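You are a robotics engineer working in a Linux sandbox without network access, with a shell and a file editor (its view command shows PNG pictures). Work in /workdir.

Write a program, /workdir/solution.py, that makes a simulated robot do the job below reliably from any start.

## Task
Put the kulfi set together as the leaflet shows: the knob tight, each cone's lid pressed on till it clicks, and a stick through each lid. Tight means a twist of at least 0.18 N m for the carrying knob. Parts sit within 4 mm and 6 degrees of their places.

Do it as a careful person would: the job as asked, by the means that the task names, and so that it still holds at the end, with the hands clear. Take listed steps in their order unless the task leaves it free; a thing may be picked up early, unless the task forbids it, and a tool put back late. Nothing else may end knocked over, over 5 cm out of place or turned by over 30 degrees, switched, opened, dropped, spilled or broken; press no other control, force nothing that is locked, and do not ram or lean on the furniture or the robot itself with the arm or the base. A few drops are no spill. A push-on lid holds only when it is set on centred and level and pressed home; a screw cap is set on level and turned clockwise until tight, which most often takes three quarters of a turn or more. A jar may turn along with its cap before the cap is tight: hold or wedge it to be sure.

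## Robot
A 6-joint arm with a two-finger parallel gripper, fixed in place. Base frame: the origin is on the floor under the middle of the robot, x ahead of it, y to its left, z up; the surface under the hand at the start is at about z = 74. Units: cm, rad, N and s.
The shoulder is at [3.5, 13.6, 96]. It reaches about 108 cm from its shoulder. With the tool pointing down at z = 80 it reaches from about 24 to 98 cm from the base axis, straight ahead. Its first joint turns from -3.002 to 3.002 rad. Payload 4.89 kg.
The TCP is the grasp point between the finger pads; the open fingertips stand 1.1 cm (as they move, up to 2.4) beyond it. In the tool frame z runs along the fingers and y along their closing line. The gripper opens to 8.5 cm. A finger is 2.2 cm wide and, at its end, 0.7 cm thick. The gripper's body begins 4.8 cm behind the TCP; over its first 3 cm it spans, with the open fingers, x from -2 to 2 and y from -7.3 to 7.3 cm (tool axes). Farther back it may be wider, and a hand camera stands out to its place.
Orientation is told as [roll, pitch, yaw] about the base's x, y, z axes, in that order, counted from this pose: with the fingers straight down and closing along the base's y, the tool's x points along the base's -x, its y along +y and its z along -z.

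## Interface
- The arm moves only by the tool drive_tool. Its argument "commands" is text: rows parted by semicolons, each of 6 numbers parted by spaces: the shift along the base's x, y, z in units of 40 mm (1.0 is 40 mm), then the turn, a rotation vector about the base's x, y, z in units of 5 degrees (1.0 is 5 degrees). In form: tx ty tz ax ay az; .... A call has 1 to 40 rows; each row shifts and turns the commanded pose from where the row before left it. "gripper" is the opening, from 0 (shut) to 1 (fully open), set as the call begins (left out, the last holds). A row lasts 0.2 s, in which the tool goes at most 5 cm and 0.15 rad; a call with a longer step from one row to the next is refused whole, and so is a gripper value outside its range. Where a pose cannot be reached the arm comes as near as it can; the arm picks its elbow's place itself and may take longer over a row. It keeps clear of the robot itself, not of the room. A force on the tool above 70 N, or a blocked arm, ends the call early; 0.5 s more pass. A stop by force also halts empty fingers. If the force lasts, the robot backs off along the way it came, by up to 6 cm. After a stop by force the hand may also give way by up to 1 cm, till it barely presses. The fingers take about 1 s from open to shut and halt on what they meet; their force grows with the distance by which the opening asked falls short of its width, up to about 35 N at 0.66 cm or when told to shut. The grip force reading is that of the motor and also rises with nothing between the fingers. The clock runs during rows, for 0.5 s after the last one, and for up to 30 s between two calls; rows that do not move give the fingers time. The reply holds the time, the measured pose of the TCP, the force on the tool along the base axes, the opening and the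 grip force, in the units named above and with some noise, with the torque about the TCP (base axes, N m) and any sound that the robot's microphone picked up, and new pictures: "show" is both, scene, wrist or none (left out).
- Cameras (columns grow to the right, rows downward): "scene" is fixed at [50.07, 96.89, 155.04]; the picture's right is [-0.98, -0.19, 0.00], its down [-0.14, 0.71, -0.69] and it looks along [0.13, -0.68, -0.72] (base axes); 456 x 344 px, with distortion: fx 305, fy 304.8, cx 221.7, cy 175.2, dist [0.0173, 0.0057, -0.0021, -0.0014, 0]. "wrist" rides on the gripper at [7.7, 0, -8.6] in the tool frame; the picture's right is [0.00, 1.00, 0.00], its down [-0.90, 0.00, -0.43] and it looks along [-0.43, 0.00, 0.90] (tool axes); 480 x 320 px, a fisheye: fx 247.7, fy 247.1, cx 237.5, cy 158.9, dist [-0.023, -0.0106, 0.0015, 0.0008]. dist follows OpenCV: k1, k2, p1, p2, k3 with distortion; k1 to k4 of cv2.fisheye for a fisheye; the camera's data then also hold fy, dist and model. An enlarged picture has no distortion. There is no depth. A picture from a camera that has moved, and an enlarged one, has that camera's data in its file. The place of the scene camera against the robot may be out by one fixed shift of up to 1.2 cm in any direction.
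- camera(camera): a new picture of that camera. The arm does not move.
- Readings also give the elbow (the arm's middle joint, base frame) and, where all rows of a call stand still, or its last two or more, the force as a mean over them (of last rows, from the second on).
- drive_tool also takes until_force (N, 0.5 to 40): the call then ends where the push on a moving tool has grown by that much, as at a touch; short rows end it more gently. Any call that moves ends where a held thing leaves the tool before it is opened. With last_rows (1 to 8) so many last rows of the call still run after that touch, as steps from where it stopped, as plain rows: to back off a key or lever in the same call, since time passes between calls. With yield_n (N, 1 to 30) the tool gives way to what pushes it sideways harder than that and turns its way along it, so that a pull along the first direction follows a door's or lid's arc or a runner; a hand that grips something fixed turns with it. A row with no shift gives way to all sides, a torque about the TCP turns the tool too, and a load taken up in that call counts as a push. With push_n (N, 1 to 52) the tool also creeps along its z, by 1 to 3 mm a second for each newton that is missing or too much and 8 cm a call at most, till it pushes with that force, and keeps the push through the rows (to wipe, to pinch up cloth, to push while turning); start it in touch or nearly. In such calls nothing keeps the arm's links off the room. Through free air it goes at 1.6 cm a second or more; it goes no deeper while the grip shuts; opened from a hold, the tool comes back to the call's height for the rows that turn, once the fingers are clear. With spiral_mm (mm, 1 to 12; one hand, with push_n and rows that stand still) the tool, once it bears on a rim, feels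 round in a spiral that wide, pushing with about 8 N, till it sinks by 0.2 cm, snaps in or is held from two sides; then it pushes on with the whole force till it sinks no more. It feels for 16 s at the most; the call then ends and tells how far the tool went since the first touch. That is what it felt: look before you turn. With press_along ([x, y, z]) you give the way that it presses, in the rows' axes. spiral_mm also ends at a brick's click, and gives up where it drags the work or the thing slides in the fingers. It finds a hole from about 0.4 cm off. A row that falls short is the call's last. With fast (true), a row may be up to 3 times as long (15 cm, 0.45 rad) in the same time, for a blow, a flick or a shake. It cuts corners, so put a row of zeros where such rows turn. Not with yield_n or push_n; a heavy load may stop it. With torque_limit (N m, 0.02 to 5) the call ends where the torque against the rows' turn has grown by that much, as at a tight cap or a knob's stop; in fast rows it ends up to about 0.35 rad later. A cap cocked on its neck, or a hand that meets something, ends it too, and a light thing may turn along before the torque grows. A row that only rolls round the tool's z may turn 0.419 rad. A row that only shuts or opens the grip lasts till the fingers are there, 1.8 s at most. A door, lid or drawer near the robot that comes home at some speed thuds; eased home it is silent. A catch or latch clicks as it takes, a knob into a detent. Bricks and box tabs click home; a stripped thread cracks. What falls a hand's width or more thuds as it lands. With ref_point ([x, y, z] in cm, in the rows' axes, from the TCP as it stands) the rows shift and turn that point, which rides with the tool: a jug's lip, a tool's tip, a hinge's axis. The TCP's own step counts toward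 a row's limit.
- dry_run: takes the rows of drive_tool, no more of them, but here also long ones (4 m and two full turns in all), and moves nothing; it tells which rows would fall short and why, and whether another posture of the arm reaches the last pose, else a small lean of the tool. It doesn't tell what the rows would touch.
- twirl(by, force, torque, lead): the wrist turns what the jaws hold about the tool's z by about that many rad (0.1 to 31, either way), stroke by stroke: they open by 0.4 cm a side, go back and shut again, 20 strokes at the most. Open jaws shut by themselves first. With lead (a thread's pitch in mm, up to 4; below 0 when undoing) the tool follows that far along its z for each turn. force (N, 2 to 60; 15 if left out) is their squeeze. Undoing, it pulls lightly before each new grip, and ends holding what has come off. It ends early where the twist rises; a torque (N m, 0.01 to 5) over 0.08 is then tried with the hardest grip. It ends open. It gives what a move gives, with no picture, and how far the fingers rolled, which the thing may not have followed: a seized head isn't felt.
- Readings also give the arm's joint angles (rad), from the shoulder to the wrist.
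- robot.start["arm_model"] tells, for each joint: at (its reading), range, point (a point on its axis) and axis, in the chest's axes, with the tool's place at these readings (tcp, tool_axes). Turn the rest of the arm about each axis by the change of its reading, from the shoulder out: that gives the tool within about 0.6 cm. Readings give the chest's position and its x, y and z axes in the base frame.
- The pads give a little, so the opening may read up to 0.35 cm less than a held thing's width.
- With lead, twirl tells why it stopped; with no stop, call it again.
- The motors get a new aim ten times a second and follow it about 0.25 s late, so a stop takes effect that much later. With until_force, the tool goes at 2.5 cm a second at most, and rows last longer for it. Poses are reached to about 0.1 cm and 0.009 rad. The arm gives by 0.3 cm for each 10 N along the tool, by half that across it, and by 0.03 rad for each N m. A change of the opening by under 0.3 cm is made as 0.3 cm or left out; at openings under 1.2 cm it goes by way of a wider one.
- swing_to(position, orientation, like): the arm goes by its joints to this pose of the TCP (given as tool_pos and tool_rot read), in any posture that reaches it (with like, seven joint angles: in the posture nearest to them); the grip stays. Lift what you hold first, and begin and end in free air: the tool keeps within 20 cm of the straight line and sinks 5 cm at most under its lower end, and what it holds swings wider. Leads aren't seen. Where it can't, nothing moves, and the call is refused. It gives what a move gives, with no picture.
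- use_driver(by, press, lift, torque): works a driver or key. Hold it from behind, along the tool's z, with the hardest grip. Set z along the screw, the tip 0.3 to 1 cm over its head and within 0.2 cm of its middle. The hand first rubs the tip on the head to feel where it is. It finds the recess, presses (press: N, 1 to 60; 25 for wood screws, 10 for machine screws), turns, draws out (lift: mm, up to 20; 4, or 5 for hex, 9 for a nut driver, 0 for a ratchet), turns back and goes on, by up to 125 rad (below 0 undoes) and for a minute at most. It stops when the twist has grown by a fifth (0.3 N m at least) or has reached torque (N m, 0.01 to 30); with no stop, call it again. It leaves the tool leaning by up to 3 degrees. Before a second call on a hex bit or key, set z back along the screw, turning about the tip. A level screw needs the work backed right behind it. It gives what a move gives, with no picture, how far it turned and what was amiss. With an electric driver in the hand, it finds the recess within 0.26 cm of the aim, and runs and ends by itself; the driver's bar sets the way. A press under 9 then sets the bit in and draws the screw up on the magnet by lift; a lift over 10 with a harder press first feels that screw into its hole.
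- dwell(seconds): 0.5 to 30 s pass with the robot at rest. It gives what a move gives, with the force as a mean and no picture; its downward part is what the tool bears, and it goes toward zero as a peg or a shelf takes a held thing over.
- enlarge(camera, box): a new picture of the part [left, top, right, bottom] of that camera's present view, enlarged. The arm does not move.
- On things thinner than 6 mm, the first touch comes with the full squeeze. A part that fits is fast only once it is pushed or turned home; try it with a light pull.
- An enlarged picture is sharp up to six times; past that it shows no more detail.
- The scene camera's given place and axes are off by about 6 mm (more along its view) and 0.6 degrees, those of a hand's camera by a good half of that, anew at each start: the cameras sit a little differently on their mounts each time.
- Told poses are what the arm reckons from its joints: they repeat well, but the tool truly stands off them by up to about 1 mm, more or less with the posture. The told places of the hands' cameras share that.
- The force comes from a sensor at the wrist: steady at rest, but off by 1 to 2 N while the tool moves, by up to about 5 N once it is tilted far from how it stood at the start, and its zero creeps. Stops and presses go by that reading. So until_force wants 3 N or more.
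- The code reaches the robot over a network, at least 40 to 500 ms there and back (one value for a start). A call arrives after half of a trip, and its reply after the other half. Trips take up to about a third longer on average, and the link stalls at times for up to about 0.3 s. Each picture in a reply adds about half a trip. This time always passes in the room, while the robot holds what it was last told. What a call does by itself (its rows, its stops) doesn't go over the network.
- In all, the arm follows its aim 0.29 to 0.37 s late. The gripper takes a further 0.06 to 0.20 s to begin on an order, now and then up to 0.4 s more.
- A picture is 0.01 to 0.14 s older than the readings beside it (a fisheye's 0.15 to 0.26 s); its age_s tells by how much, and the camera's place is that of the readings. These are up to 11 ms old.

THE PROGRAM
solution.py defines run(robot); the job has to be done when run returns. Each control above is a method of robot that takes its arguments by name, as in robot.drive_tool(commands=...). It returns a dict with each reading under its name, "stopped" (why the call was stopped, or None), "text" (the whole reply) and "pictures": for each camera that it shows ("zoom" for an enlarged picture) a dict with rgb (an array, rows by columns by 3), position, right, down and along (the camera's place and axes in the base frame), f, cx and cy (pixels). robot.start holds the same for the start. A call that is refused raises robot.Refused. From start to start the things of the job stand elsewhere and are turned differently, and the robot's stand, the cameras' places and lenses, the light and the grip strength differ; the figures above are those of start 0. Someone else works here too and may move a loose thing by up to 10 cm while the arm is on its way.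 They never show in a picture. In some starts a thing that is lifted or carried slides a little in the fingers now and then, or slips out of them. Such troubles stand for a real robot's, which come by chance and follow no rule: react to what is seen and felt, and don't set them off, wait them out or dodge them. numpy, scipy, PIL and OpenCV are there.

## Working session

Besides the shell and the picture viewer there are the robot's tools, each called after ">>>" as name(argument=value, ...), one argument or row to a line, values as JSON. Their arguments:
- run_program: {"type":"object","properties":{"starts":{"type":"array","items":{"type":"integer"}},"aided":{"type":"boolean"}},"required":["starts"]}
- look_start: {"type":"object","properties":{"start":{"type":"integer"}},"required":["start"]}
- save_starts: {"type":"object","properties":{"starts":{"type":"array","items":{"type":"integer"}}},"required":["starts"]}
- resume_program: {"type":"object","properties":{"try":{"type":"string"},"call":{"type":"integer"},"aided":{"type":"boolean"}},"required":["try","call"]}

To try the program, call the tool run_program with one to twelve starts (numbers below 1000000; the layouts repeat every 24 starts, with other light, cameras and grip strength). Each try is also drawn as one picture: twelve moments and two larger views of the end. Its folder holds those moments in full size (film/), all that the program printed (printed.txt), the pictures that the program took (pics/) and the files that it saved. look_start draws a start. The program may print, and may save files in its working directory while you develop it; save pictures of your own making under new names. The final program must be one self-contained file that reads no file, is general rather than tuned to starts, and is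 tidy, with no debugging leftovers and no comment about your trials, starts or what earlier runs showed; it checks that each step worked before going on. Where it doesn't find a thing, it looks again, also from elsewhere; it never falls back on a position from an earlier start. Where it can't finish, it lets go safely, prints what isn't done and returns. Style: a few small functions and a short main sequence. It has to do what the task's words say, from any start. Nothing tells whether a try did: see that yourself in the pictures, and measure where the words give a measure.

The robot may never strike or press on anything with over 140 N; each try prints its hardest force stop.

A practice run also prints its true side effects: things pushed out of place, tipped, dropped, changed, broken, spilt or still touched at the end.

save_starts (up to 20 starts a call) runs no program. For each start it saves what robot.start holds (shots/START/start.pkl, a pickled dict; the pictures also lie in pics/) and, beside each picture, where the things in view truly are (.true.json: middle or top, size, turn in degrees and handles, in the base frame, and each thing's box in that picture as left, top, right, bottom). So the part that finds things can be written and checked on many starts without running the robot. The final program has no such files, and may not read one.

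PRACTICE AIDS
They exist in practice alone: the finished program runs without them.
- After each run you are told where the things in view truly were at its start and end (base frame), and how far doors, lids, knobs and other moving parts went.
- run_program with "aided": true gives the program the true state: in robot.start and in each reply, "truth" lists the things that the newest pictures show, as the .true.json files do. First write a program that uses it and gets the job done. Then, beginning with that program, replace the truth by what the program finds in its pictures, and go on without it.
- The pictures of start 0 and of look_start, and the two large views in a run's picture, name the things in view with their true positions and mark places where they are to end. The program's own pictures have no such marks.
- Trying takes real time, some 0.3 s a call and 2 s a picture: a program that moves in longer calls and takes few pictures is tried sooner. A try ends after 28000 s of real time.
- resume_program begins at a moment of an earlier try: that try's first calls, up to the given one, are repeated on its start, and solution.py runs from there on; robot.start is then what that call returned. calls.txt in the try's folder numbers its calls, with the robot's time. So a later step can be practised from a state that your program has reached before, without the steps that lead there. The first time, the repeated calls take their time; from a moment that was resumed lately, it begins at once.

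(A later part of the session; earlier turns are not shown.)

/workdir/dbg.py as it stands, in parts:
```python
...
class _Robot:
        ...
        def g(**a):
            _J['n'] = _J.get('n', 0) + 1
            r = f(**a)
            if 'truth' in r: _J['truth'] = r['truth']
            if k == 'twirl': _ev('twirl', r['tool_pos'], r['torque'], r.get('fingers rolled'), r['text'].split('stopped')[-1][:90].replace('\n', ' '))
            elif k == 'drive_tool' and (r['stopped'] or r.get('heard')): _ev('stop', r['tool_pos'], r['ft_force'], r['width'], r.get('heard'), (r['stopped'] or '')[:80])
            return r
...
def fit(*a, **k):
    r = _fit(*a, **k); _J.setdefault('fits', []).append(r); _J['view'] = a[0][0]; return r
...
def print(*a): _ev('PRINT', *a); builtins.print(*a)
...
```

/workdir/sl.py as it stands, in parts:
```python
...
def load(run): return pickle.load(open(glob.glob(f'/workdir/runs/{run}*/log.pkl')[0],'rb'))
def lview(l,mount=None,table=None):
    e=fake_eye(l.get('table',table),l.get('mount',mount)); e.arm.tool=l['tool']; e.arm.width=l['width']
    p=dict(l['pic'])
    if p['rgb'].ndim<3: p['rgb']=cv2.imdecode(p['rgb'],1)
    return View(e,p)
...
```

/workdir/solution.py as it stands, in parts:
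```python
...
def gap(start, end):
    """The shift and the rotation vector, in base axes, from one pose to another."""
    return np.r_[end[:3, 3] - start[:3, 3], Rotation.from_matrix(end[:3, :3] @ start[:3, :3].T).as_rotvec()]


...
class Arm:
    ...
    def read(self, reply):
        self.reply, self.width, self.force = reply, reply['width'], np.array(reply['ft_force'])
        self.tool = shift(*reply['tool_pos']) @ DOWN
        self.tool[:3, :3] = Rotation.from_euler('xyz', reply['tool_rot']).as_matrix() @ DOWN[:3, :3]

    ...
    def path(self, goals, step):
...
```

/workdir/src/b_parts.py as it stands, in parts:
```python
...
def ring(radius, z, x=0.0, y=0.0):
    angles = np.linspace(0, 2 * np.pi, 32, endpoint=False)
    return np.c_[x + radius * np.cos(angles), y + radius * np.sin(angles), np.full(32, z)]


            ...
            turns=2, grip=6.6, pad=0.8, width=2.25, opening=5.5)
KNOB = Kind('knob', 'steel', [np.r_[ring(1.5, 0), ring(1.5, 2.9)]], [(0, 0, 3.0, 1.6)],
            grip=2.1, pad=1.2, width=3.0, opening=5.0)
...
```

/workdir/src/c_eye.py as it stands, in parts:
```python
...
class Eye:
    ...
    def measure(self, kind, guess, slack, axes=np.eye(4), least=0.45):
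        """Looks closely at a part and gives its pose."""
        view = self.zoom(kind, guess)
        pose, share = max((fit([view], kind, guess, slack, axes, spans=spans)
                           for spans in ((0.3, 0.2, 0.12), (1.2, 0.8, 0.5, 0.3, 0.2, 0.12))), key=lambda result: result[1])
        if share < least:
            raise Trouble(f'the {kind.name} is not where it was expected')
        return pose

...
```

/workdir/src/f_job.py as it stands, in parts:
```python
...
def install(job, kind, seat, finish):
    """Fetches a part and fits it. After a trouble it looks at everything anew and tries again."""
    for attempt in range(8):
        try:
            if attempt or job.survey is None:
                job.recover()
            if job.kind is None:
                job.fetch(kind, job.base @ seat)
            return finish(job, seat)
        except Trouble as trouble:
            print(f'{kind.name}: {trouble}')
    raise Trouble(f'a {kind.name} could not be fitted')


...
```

```bash
cd /workdir && cat dbg.py dev.py sl.py showlog.py t2.py t5.py
```

```text
# ================================================================ dev logging
import pickle, time as _time, traceback, builtins
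_LOG = []; _EV = []; _J = {}
np.set_printoptions(precision=2, suppress=True, linewidth=200)
def _ev(*a):
    _EV.append(f"[{_J.get('n', 0)} t{_J['job'].arm.reply['time_s'] if 'job' in _J else 0}] " + ' '.join(str(x) for x in a))
class _Robot:
    def __init__(s, r): s._r = r; s.start = r.start; s.Refused = r.Refused
    def __getattr__(s, k):
        f = getattr(s._r, k)
        def g(**a):
            _J['n'] = _J.get('n', 0) + 1
            r = f(**a)
            if 'truth' in r: _J['truth'] = r['truth']
            if k == 'twirl': _ev('twirl', r['tool_pos'], r['torque'], r.get('fingers rolled'), r['text'].split('stopped')[-1][:90].replace('\n', ' '))
            elif k == 'drive_tool' and (r['stopped'] or r.get('heard')): _ev('stop', r['tool_pos'], r['ft_force'], r['width'], r.get('heard'), (r['stopped'] or '')[:80])
            return r
        return g
_fit = fit
def fit(*a, **k):
    r = _fit(*a, **k); _J.setdefault('fits', []).append(r); _J['view'] = a[0][0]; return r
_measure = Eye.measure
def _m(self, kind, guess, slack, axes=np.eye(4), **k):
    _J['fits'] = []
    try: return _measure(self, kind, guess, slack, axes, **k)
    finally:
        if _J['fits']:
            pose, share = max(_J['fits'], key=lambda r: r[1]); v = _J['view']; piv = shift(z=kind.grip)
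            g = gap(inv(axes) @ guess @ piv, inv(axes) @ pose @ piv)
            tag = 'held' if slack is IN_HAND else 'free' if slack is FREE else 'flat'
            _ev(f'#{len(_LOG)} see {kind.name} {tag} q={share:.2f} at', pose[:3, 3], 'd', g[:3], np.degrees(g[3:]).round(1))
            p = dict(v.picture); p['rgb'] = cv2.imencode('.jpg', p['rgb'], [1, 96, cv2.IMWRITE_JPEG_SAMPLING_FACTOR, cv2.IMWRITE_JPEG_SAMPLING_FACTOR_444])[1]
            _LOG.append(dict(pic=p, tool=v.tool, width=v.width, kind=kind.name, material=kind.material, guess=guess, pose=pose, share=share, slack=slack, axes=axes, mount=self.mount, table=self.table_colour, tag=tag))
Eye.measure = _m
_look = Job.look_around
def _l(self):
    try: _look(self)
    finally:
        if self.survey is not None:
            _J.setdefault('surveys', []).append(dict(views=[dict(pic=v.picture, tool=v.tool, width=v.width) for v in self.survey.views], mount=self.eye.mount, table=self.eye.table_colour, base=self.base, fitted=[(k.name, s) for k, s in self.fitted]))
            _ev('survey', ' '.join(f"{t.kind.name}{'' if upright(t.pose) else '*'}({t.pose[0, 3]:.0f},{t.pose[1, 3]:.0f})" for t in self.loose))
Job.look_around = _l
_pick = Job.pick
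def _p(self, thing, tool):
    _ev('pick', thing.kind.name, thing.pose[:3, 3], 'tilt', round(float(np.degrees(np.arccos(-tool[2, 2].clip(-1, 1))))), 'spin', posture(tool)[5].round(1), 'room', round(clearance(tool, thing.kind.opening, self.obstacles(thing)), 1))
    _pick(self, thing, tool); _ev('width', self.arm.width)
Job.pick = _p
_lower = Job.lower
def _lo(self, *a, **k):
    r = _lower(self, *a, **k); _ev('lowered', round(r, 2)); return r
Job.lower = _lo
_init = Job.__init__
def _i(self, robot): _init(self, robot); _J['job'] = self
Job.__init__ = _i
def print(*a): _ev('PRINT', *a); builtins.print(*a)
_run = run
def run(robot):
    t0 = _time.time()
    try: _run(_Robot(robot))
    except Exception: _ev(traceback.format_exc()); builtins.print(traceback.format_exc())
    finally:
        _ev('real', round(_time.time() - t0)); open('events.txt', 'w').write('\n'.join(_EV) + '\n')
        pickle.dump(dict(log=_LOG, surveys=_J.get('surveys')), open('log.pkl', 'wb'))
import pickle, glob, types, sys, time
import numpy as np, cv2
from mont import mont
src=''.join(open(f).read() for f in sorted(glob.glob('/workdir/src/*.py')))
exec(compile(src,'src','exec'),globals())
np.set_printoptions(precision=3,suppress=True,linewidth=200)
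def fake_eye(table, mount=np.eye(4)):
    e=types.SimpleNamespace(arm=types.SimpleNamespace(),mount=mount,table_colour=np.array(table,float)); return e
def mkview(e,l,width=8.5):
    T=shift(*l['tool_pos']); T[:3,:3]=Rotation.from_euler('xyz',l['tool_rot']).as_matrix()@DOWN[:3,:3]
    e.arm.tool=T; e.arm.width=l.get('width',width); return View(e,l['pic'])
def draw(v,kind,pose,im=None,col=(0,255,0),label=''):
    im=v.picture['rgb'][...,::-1].copy() if im is None else im
    for c in kind.outlines:
        P,N=silhouette(moved(inv(v.camera)@pose,c)); s=v.shows(P)
        for u,w,k in zip(*pixels(v.picture,P),s):
            if abs(u)<2000 and abs(w)<2000: cv2.circle(im,(int(u*16),int(w*16)),14,col if k else (255,0,255),-1,cv2.LINE_AA,4)
    if label: cv2.putText(im,label,(3,14),0,0.5,(0,255,255),1)
    return im
def survey(s):
    L=pickle.load(open(f'/workdir/runs/{"006" if s<36 else "016"}_start{s}/log.pkl','rb'))
    T={}
    for l in L['log']:
        for t in l['truth']: T[(t['name'],tuple(t['centre']))]=t
    return L,list(T.values())
def tpose(t,z=TABLE): return shift(*t['centre'][:2],z)@turn(z=np.radians(t['yaw']))
def xyw(p): return np.r_[p[:3,3],np.degrees(np.arctan2(p[1,0],p[0,0]))]
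# python3 sl.py RUN idx... : overlays of logged measurements -> v/a.png
from dev import *
KINDS={k.name:k for k in (BASE,RACK,KNOB,CONE,LID,STICK,BLOCK)}
def load(run): return pickle.load(open(glob.glob(f'/workdir/runs/{run}*/log.pkl')[0],'rb'))
def lview(l,mount=None,table=None):
    e=fake_eye(l.get('table',table),l.get('mount',mount)); e.arm.tool=l['tool']; e.arm.width=l['width']
    p=dict(l['pic'])
    if p['rgb'].ndim<3: p['rgb']=cv2.imdecode(p['rgb'],1)
    return View(e,p)
def lkind(l):
    k=KINDS[l['kind']]
    return CONE_SIDE if k is CONE and l['material']=='steel' else k
if __name__=='__main__':
    L=load(sys.argv[1])['log']; ims=[]
    for i in map(int,sys.argv[2:]):
        l=L[i]; v=lview(l); ims.append(draw(v,lkind(l),l['pose'],label=f"{i} {l['kind']} {l['tag']} {l['share']:.2f}"))
    cv2.imwrite('v/a.png',mont(ims,4,0.75))
import pickle,cv2,sys
from mont import mont
L=pickle.load(open(sys.argv[1]+'/log.pkl','rb'))
ims=[]
for k,l in enumerate(L):
    i=l['pic']['rgb'][...,::-1].copy(); cv2.putText(i,f'{k} {l["tag"]}',(3,14),0,0.5,(0,255,255),1); ims.append(i)
sel=[int(a) for a in sys.argv[2:]] or range(len(ims))
cv2.imwrite('v/a.png',mont([ims[k] for k in sel],4))
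from dev import *
names={'base':'carrier base','rack':'cone rack','knob':'carrying knob','cone':'kulfi cone','lid':'cone lid'}
def prep(s):
    L,T=survey(s)
    e=fake_eye(np.median(L['log'][0]['pic']['rgb'][40:190,120:360].reshape(-1,3),0))
    V=[mkview(e,l) for l in L['log']]
    t=[t for t in T if t['name']=='carrier base'][0]
    Z=[mkview(e,l) for l in L.get('zooms',[])] or V
    fit(Z,BASE,tpose(t),(1,1,0,0,0,.1),mount_slack=(.5,.5,.5,.01,.01,.01),spans=(1.5,1,.6,.3,.15,.12))
    return V,T
if __name__=='__main__':
  for s in map(int,sys.argv[1:]):
    V,T=prep(s); t0=time.time(); out=f'{s} '; S=Survey(V); others=[]
    st=np.mean([t['centre'] for t in T if t['name']=='bamboo stick'],0)
    for kind,mat,h,n,rest in ((BASE,'steel',1,1,None),(RACK,'teal',4,1,None),(BLOCK,'wood',2.5,1,None),(LID,'orange',1,6,None),(CONE,'dark',8.2,6,None),(KNOB,'dark',1.8,1,None),(CONE_SIDE,'steel',2.3,0,CONE_LYING)):
        rest=np.eye(4) if rest is None else rest
        yaws = np.arange(0, 2 * np.pi, 0.13)[:49 if not upright(rest) else 25 if kind.turns == 2 else 1]
        allowed = ~covered(others, 0.5) & (S.top | (kind in (BASE,RACK)))
        sp=list(spots(overhead(V,mat,h),moved(rest,kind.outlines[0]),yaws,allowed,.05))
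        P=S.find(kind,mat,h,n,others,rest,.3); others+=[Thing(kind,p) for p in P]
        C=[t['centre'] for t in T if t['name']==names[kind.name]] if kind is not BLOCK else [st]
        d=max([min([norm(np.array(c[:2])-p[:2,3]) for c in C]+[99]) for p in P]+[0]) if kind is not LID else 0
        sc=[x[1] for x in sp]+[0]*9
        out+=f'{kind.name} {sc[n-1]:.2f}/{sc[n]:.2f} d{d:.1f} | '
    print(out,round(time.time()-t0,1))
from sl import *
from scipy.optimize import least_squares
L=load('018')['log']
def shape(p):
    r0,amp,neck,top,fil,rn=p
    a=np.linspace(0,2*np.pi,36,endpoint=False); r=r0+amp*np.cos(6*a)
    rg=lambda k,z:np.c_[(r-k)*np.cos(a),(r-k)*np.sin(a),np.full(36,z)]
    return replace(KNOB,outlines=[np.r_[rg(0,neck),rg(0,top-fil),rg(fil*.3,top-fil*.3),rg(fil,top)]])
sets=[([4,5],shift(49.3,43.2,74)),([8,9,10,11],shift(75.2,69.5,77)@turn(x=np.pi))]
VV=[[lview(L[i]) for i in s] for s,_ in sets]
def pose(k,x): return shift(x[0],x[1])@sets[k][1]@turn(z=x[2])
x=np.array([1.5,.07,.7,3,.25,.9,0,0,0,0,0,0.])
for k in range(2):
    b=max((fit(VV[k],shape(x[:6]),sets[k][1]@turn(z=y),(1,1,0,0,0,.3),spans=(.3,.2,.12))[::-1] for y in (0,.26,.52,.78)),key=lambda r:r[0])
    g=inv(sets[k][1])@b[1]; x[6+3*k:9+3*k]=*(b[1][:2,3]-sets[k][1][:2,3]),np.arctan2(g[1,0],g[0,0]); print(b[0])
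def res(x):
    r=[]
    for k in range(2):
        for v in VV[k]:
            P,N,s,_=v.edges(shape(x[:6]),pose(k,x[6+3*k:9+3*k]),.2); m=(P*N).sum(1)[s>.12]
            r.append(np.mean(np.log1p((m/.04)**2)))
    return sum(r)+((x[3]-3)/.03)**2
from scipy.optimize import minimize
o=minimize(res,x,method='Powell',options=dict(maxfev=900,xtol=1e-2,direc=np.eye(12)*.03)); x=o.x; print(x,o.fun)
cv2.imwrite('v/a.png',mont([draw(v,shape(x[:6]),pose(k,x[6+3*k:9+3*k])) for k in range(2) for v in VV[k][:2]],4,.8))
```

View /workdir/start0/pics/000_scene.png

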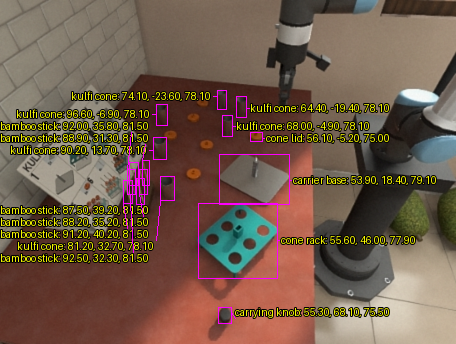

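```bash
cd /workdir && cat runs/018_start49/events.txt | cut -c1-220 | head -50; ls runs/018_start49 runs/018_start49/film; tail -5 runs/018_start49/calls.txt; cat mont.py
```

```text
[35 t85.3] survey rack(57,57) block(79,46) stick(79,42) stick(79,50) stick(83,49) stick(75,44) stick(81,45) stick(78,47) lid(43,1) lid(55,-13) lid(65,-10) lid(56,12) lid(37,16) lid(48,22) cone(77,30) cone(78,3) cone(87,-
[35 t85.3] pick rack [56.81 57.46 74.  ] tilt 0 spin -0.7 room 9.2
[39 t98.0] #0 see rack flat q=0.98 at [56.88 57.57 74.  ] d [0.07 0.11 0.  ] [0.  0.  0.1]
[42 t104.4] #1 see rack flat q=0.90 at [56.86 57.54 74.  ] d [-0.02 -0.03  0.  ] [ 0.  0. -0.]
[44 t110.4] width 1.98
[46 t117.1] #2 see rack held q=0.95 at [62.58 28.22 85.95] d [-0.14  0.05  0.06] [-0.2  0.7 -0.2]
[48 t119.6] stop [62.78, 28.15, 82.47] [0.2, 0.7, -0.8] 1.98 None stopped in row 37: the force on the tool changed by as much as was asked; the co
[48 t128.0] lowered 0.05
[51 t132.9] #3 see rack free q=1.00 at [62.68 28.17 75.08] d [ 0.01 -0.01  0.08] [-0.6  0.2  0. ]
[51 t132.9] pick knob [49.11 43.02 74.  ] tilt 0 spin -0.1 room 2.8
[55 t143.2] #4 see knob flat q=0.85 at [49.35 43.19 74.  ] d [0.24 0.17 0.  ] [ 0.   0.  -3.1]
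[58 t149.6] #5 see knob flat q=0.74 at [49.36 43.11 74.  ] d [ 0.01 -0.07  0.  ] [ 0.   0.  -0.6]
[60 t155.4] width 3.01
[62 t159.7] #6 see knob held q=0.70 at [62.86 28.26 88.86] d [-0.05  0.01  0.02] [ 0.4 -3.6  0. ]
[63 t159.7] #7 see rack flat q=0.82 at [62.75 28.19 75.  ] d [ 0.05 -0.06  0.  ] [0. 0. 0.]
[65 t163.4] stop [62.81, 28.24, 87.69] [0.2, 0.6, 1.3] 3.01 None stopped in row 7: the force on the tool changed by as much as was asked; the com
[65 t165.6] lowered 1.39
[65 t165.6] PRINT knob: the knob did not go onto the thread
[85 t215.0] stop [61.7, 57.41, 108.02] [-0.3, -0.1, -0.1] 0.0 thud stopped in row 11: the held thing left the tool; the commanded pose is now the m
[85 t218.6] survey block(79,46) stick(79,42) stick(79,50) stick(83,49) stick(75,44) stick(81,45) stick(78,47) lid(43,1) lid(55,-13) lid(65,-10) lid(56,12) lid(37,16) lid(48,22) cone(77,30) cone(78,3) cone(87,-3) cone(71,
[85 t218.6] PRINT knob: stopped in row 11: the held thing left the tool; the commanded pose is now the measured one
[109 t281.2] survey block(79,46) stick(79,42) stick(79,50) stick(81,45) stick(75,44) stick(78,47) stick(83,49) lid(43,1) lid(55,-13) lid(65,-10) lid(37,16) lid(56,12) lid(48,22) cone(77,30) cone(78,3) cone(87,-3) cone(71
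[109 t281.2] pick knob [74.63 68.35 74.  ] tilt 16 spin 0.1 room 4.5
[113 t293.0] #8 see knob flat q=0.74 at [74.89 69.2  74.  ] d [0.26 0.85 0.  ] [0.  0.  3.2]
[116 t299.4] #9 see knob flat q=0.63 at [75.31 69.59 74.  ] d [0.42 0.39 0.  ] [0.  0.  0.1]
[116 t299.4] PRINT knob: the knob has moved
[140 t363.8] survey block(79,46) stick(83,49) stick(79,42) stick(79,50) stick(81,45) stick(75,44) stick(77,47) lid(43,1) lid(55,-13) lid(65,-10) lid(37,16) lid(56,12) lid(48,22) cone(77,30) cone(78,3) cone(87,-3) cone(71
[140 t363.8] pick knob [74.67 68.42 74.  ] tilt 16 spin -0.1 room 4.9
[144 t375.3] #10 see knob flat q=0.67 at [74.78 69.24 74.  ] d [0.11 0.82 0.  ] [0.  0.  0.5]
[147 t381.8] #11 see knob flat q=0.50 at [75.34 69.52 74.  ] d [0.56 0.27 0.  ] [ 0.   0.  -1.3]
[147 t381.8] PRINT knob: the knob has moved
[171 t446.0] survey block(79,46) stick(79,42) stick(76,43) stick(81,45) stick(79,50) stick(78,47) stick(83,49) lid(43,1) lid(55,-13) lid(65,-10) lid(37,16) lid(56,12) lid(48,22) cone(77,30) cone(78,3) cone(87,-3) cone(71
[171 t446.0] pick knob [74.68 68.36 74.  ] tilt 16 spin -0.1 room 4.9
[175 t457.8] #12 see knob flat q=0.67 at [74.77 69.2  74.  ] d [0.09 0.84 0.  ] [0.  0.  0.9]
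[178 t464.2] #13 see knob flat q=0.56 at [75.31 69.52 74.  ] d [0.54 0.31 0.  ] [ 0.  0. -2.]
[178 t464.2] PRINT knob: the knob has moved
[202 t528.8] survey block(79,46) stick(77,47) stick(83,49) stick(79,42) stick(79,50) stick(81,45) stick(75,44) lid(43,1) lid(55,-13) lid(65,-10) lid(37,16) lid(56,12) lid(48,22) cone(77,30) cone(78,3) cone(87,-3) cone(71
[202 t528.8] pick knob [74.71 68.4  74.  ] tilt 16 spin -0.1 room 4.9
[206 t540.3] #14 see knob flat q=0.67 at [74.79 69.22 74.  ] d [0.08 0.82 0.  ] [0.  0.  0.8]
[209 t546.7] #15 see knob flat q=0.48 at [75.34 69.51 74.  ] d [0.55 0.29 0.  ] [ 0.  0. -0.]
[209 t546.7] PRINT knob: the knob has moved
[233 t610.7] survey block(79,46) stick(79,42) stick(81,45) stick(79,50) stick(75,44) stick(83,49) stick(77,47) lid(43,1) lid(55,-13) lid(65,-10) lid(37,16) lid(56,12) lid(48,22) cone(77,30) cone(78,3) cone(87,-3) cone(71
[233 t610.7] pick knob [74.67 68.37 74.  ] tilt 16 spin -0.1 room 4.9
[237 t622.5] #16 see knob flat q=0.67 at [74.78 69.22 74.  ] d [0.11 0.85 0.  ] [0.  0.  0.8]
[240 t628.8] #17 see knob flat q=0.52 at [75.3  69.56 74.  ] d [0.51 0.33 0.  ] [ 0.   0.  -1.1]
[240 t628.8] PRINT knob: the knob has moved
[264 t693.3] survey block(79,46) stick(77,47) stick(83,49) stick(79,50) stick(79,42) stick(81,45) stick(75,44) lid(43,1) lid(55,-13) lid(65,-10) lid(37,16) lid(56,12) lid(48,22) cone(77,30) cone(78,3) cone(87,-3) cone(71
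[264 t693.3] pick knob [74.67 68.37 74.  ] tilt 16 spin -0.1 room 4.9
[268 t705.3] #18 see knob flat q=0.67 at [74.77 69.24 74.  ] d [0.1  0.87 0.  ] [0.  0.  0.5]
[271 t711.5] #19 see knob flat q=0.54 at [75.32 69.54 74.  ] d [0.55 0.3  0.  ] [ 0.   0.  -2.6]
runs/018_start49:
calls.txt
events.txt
film
film.png
log.pkl
pics
printed.txt
solution.py

runs/018_start49/film:
00_0s.png
01_25s.png
02_62s.png
03_93s.png
04_117s.png
05_153s.png
06_215s.png
07_281s.png
08_351s.png
09_451s.png
10_598s.png
11_716s.png
268 705.8 s enlarge
269 707.7 s drive_tool
270 711.5 s drive_tool
271 712.0 s enlarge
272 715.4 s drive_tool
import sys,cv2,numpy as np
def mont(ims,cols=4,scale=1):
    ims=[cv2.resize(i,None,fx=scale,fy=scale,interpolation=cv2.INTER_CUBIC) if scale!=1 else i for i in ims]
    h=max(i.shape[0] for i in ims);w=max(i.shape[1] for i in ims)
    rows=(len(ims)+cols-1)//cols
    o=np.zeros((rows*h,cols*w,3),np.uint8)
    for k,i in enumerate(ims):
        o[k//cols*h:k//cols*h+i.shape[0],k%cols*w:k%cols*w+i.shape[1]]=i
    return o
if __name__=='__main__':
    out,cols,scale=sys.argv[1],int(sys.argv[2]),float(sys.argv[3])
    ims=[]
    for f in sys.argv[4:]:
        i=cv2.imread(f); cv2.putText(i,f.split('/')[-1][:-4],(3,12),0,0.4,(0,255,255),1); ims.append(i)
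    cv2.imwrite(out,mont(ims,cols,scale))
```

```bash
cd /workdir && python3 - <<'E'
import re
def sub(f,a,b):
    s=open(f).read(); assert a in s,(f,a); open(f,'w').write(s.replace(a,b))
sub('src/b_parts.py',"[np.r_[ring(1.5, 0), ring(1.5, 2.9)]]","[np.r_[ring(1.53, 0.72), ring(1.53, 2.75), ring(1.3, 3.0)]]")
sub('src/c_eye.py','''        pose, share = max((fit([view], kind, guess, slack, axes, spans=spans)
                           for spans in ((0.3, 0.2, 0.12), (1.2, 0.8, 0.5, 0.3, 0.2, 0.12))), key=lambda result: result[1])
''','''        fits = [fit([view], kind, guess, np.multiply(slack, (1, 1, 1, lean, lean, 1)), axes, spans=spans)
                for lean in (0.03, 1) for spans in ((0.3, 0.2, 0.12), (1.2, 0.8, 0.5, 0.3, 0.2, 0.12))]
        pose, share = fits[np.argmax(np.array([share for _, share in fits]) - (0, 0.01, 0.08, 0.09))]
''')
sub('dbg.py','''pose, share = max(_J['fits'], key=lambda r: r[1]);''','''pose, share = _J['fits'][np.argmax(np.array([s for _, s in _J['fits']]) - (0, 0.01, 0.08, 0.09))];''')
sub('dbg.py',"q={share:.2f} at'","q={share:.2f}', [round(s, 2) for _, s in _J['fits']], 'at'")
sub('src/f_job.py',"for attempt in range(8):","for attempt in range(3):")
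E
cat src/*.py dbg.py > solution.py; python3 - <<'E'
import sys; sys.path.insert(0,'/workdir')
from sl import *
L=load('018')['log']
for i in (4,5,6):
    l=L[i]; v=lview(l)
    for lean in (.03,1):
        p,s=fit([v],KNOB,l['guess'],np.multiply(l['slack'],(1,1,1,lean,lean,1)),l['axes'],spans=(.3,.2,.12)); g=gap(l['guess'],p); print(i,s,p[:3,3],np.degrees(g[3:]))
E
```

```text
4 0.9803921568627451 [49.344 43.16  74.   ] [ 0.     0.    -2.474]
4 0.9803921568627451 [49.344 43.16  74.   ] [ 0.     0.    -2.474]
5 0.9615384615384616 [49.407 43.156 74.   ] [ 0.    0.   -0.63]
5 0.9615384615384616 [49.407 43.156 74.   ] [ 0.    0.   -0.63]
6 0.7241379310344828 [62.659 28.225 89.031] [ 0.001 -0.002 -0.019]
6 0.75 [62.656 28.231 89.067] [ 0.508 -1.166 -0.052]
```

>>> run_program(
  starts=[49,50],
)

```text
start 49: the program ran to its end; ended at 302 s after 118 calls; force stops 0; side effects: ku knob is still touched; picture: runs/019_start49/film.png
truly, at the start (base frame, cm): carrier base middle [62.7, 28.2, 79.1], turned -88.0 degrees; cone rack middle [56.8, 57.6, 77.9], turned -3.0 degrees; kulfi cone middle [71.5, 10.7, 78.1], turned -5.0 degrees; bamboo stick middle [79.5, 50.5, 81.5], turned -119.0 degrees; kulfi cone middle [78.3, 3.1, 78.1], turned -171.0 degrees; bamboo stick middle [77.5, 47.0, 81.5], turned -119.0 degrees; kulfi cone middle [86.7, -2.9, 78.1], turned 33.0 degrees; bamboo stick middle [75.6, 43.5, 81.5], turned -119.0 degrees; kulfi cone middle [77.4, 30.4, 78.1], turned 27.0 degrees; bamboo stick middle [83.0, 49.0, 81.5], turned -119.0 degrees; kulfi cone middle [83.0, 19.5, 78.1], turned -100.0 degrees; bamboo stick middle [80.8, 45.2, 81.5], turned -119.0 degrees; kulfi cone middle [69.6, -17.8, 78.1], turned -33.0 degrees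; bamboo stick middle [79.1, 42.0, 81.5], turned -119.0 degrees; carrying knob middle [49.3, 43.2, 75.5], turned -167.0 degrees; cone lid middle [54.9, -13.2, 75.0], turned 99.0 degrees
truly, at the end (base frame, cm): carrier base middle [62.7, 28.2, 79.1], turned -88.0 degrees; cone rack middle [62.8, 28.3, 78.9], turned 92.0 degrees; kulfi cone middle [71.5, 10.7, 78.1], turned -5.0 degrees; bamboo stick middle [79.5, 50.5, 81.5], turned -119.0 degrees; kulfi cone middle [78.3, 3.1, 78.1], turned -171.0 degrees; bamboo stick middle [77.5, 47.0, 81.5], turned -119.0 degrees; kulfi cone middle [86.7, -2.9, 78.1], turned 33.0 degrees; bamboo stick middle [75.6, 43.5, 81.5], turned -119.0 degrees; kulfi cone middle [77.4, 30.4, 78.1], turned 27.0 degrees; bamboo stick middle [83.0, 49.0, 81.5], turned -119.0 degrees; kulfi cone middle [83.0, 19.5, 78.1], turned -100.0 degrees; bamboo stick middle [80.8, 45.2, 81.5], turned -119.0 degrees; kulfi cone middle [69.6, -17.8, 78.1], turned -33.0 degrees; bamboo stick middle [79.1, 42.0, 81.5], turned -119.0 degrees; carrying knob middle [62.9, 28.3, 106.1], turned -178.0 degrees; cone lid middle [54.9, -13.2, 75.0], turned 99.0 degrees
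knob: the knob did not go onto the thread
knob: the knob did not go onto the thread
knob: the knob did not go onto the thread
Not done: a knob could not be fitted.

start 50: the program ran to its end; ended at 1005 s after 413 calls; force stops 1, the hardest at 70 N; side effects: ku stick1 is still touched; picture: runs/019_start50/film.png
truly, at the start (base frame, cm): carrier base middle [45.8, 31.1, 79.1], turned 176.0 degrees; cone rack middle [64.4, 54.7, 77.9], turned 88.0 degrees; kulfi cone middle [88.9, -2.0, 78.1], turned -80.0 degrees; bamboo stick middle [80.9, 53.9, 81.5], turned -95.0 degrees; kulfi cone middle [70.2, 1.3, 78.1], turned 150.0 degrees; bamboo stick middle [80.6, 49.9, 81.5], turned -95.0 degrees; kulfi cone middle [85.9, 26.4, 78.1], turned 90.0 degrees; bamboo stick middle [80.2, 45.9, 81.5], turned -95.0 degrees; kulfi cone middle [67.7, 20.7, 78.1], turned 74.0 degrees; bamboo stick middle [84.7, 54.0, 81.5], turned -95.0 degrees; kulfi cone middle [76.1, 24.7, 78.1], turned -12.0 degrees; bamboo stick middle [84.4, 49.5, 81.5], turned -95.0 degrees; kulfi cone middle [78.9, 4.9, 78.1], turned -118.0 degrees; bamboo stick middle [84.1, 46.0, 81.5], turned -95.0 degrees; carrying knob middle [52.6, 52.6, 75.5], turned 146.0 degrees; cone lid middle [59.7, -14.1, 75.0], turned 124.0 degrees
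truly, at the end (base frame, cm): carrier base middle [45.8, 31.1, 79.1], turned 176.0 degrees; cone rack middle [45.8, 31.1, 78.9], turned 176.0 degrees; kulfi cone middle [51.7, 26.3, 79.1], turned -57.0 degrees; bamboo stick middle [80.9, 53.9, 81.5], turned -95.0 degrees; kulfi cone middle [46.1, 35.4, 79.1], turned -127.0 degrees; bamboo stick middle [45.9, 26.3, 101.8], turned 171.0 degrees; kulfi cone middle [39.4, 27.1, 79.1], turned 115.0 degrees; bamboo stick middle [46.1, 35.4, 82.4], turned -67.0 degrees; kulfi cone middle [45.6, 26.7, 79.1], turned 145.0 degrees; bamboo stick middle [84.7, 54.0, 81.5], turned -95.0 degrees; kulfi cone middle [39.8, 35.8, 79.1], turned -15.0 degrees; bamboo stick middle [84.4, 49.5, 81.5], turned -95.0 degrees; kulfi cone middle [52.4, 35.1, 79.1], turned -90.0 degrees; bamboo stick middle [84.1, 46.0, 81.5], turned -95.0 degrees; carrying knob middle [45.8, 31.1, 84.4], turned 113.0 degrees; cone lid middle [39.8, 35.8, 83.4], turned -173.0 degrees
stick: the stick did not go through its lid
stick: no stick is in sight and in reach
stick: the stick did not go through its lid
stick: the stick did not go through its lid
Not done: a stick could not be fitted.
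```

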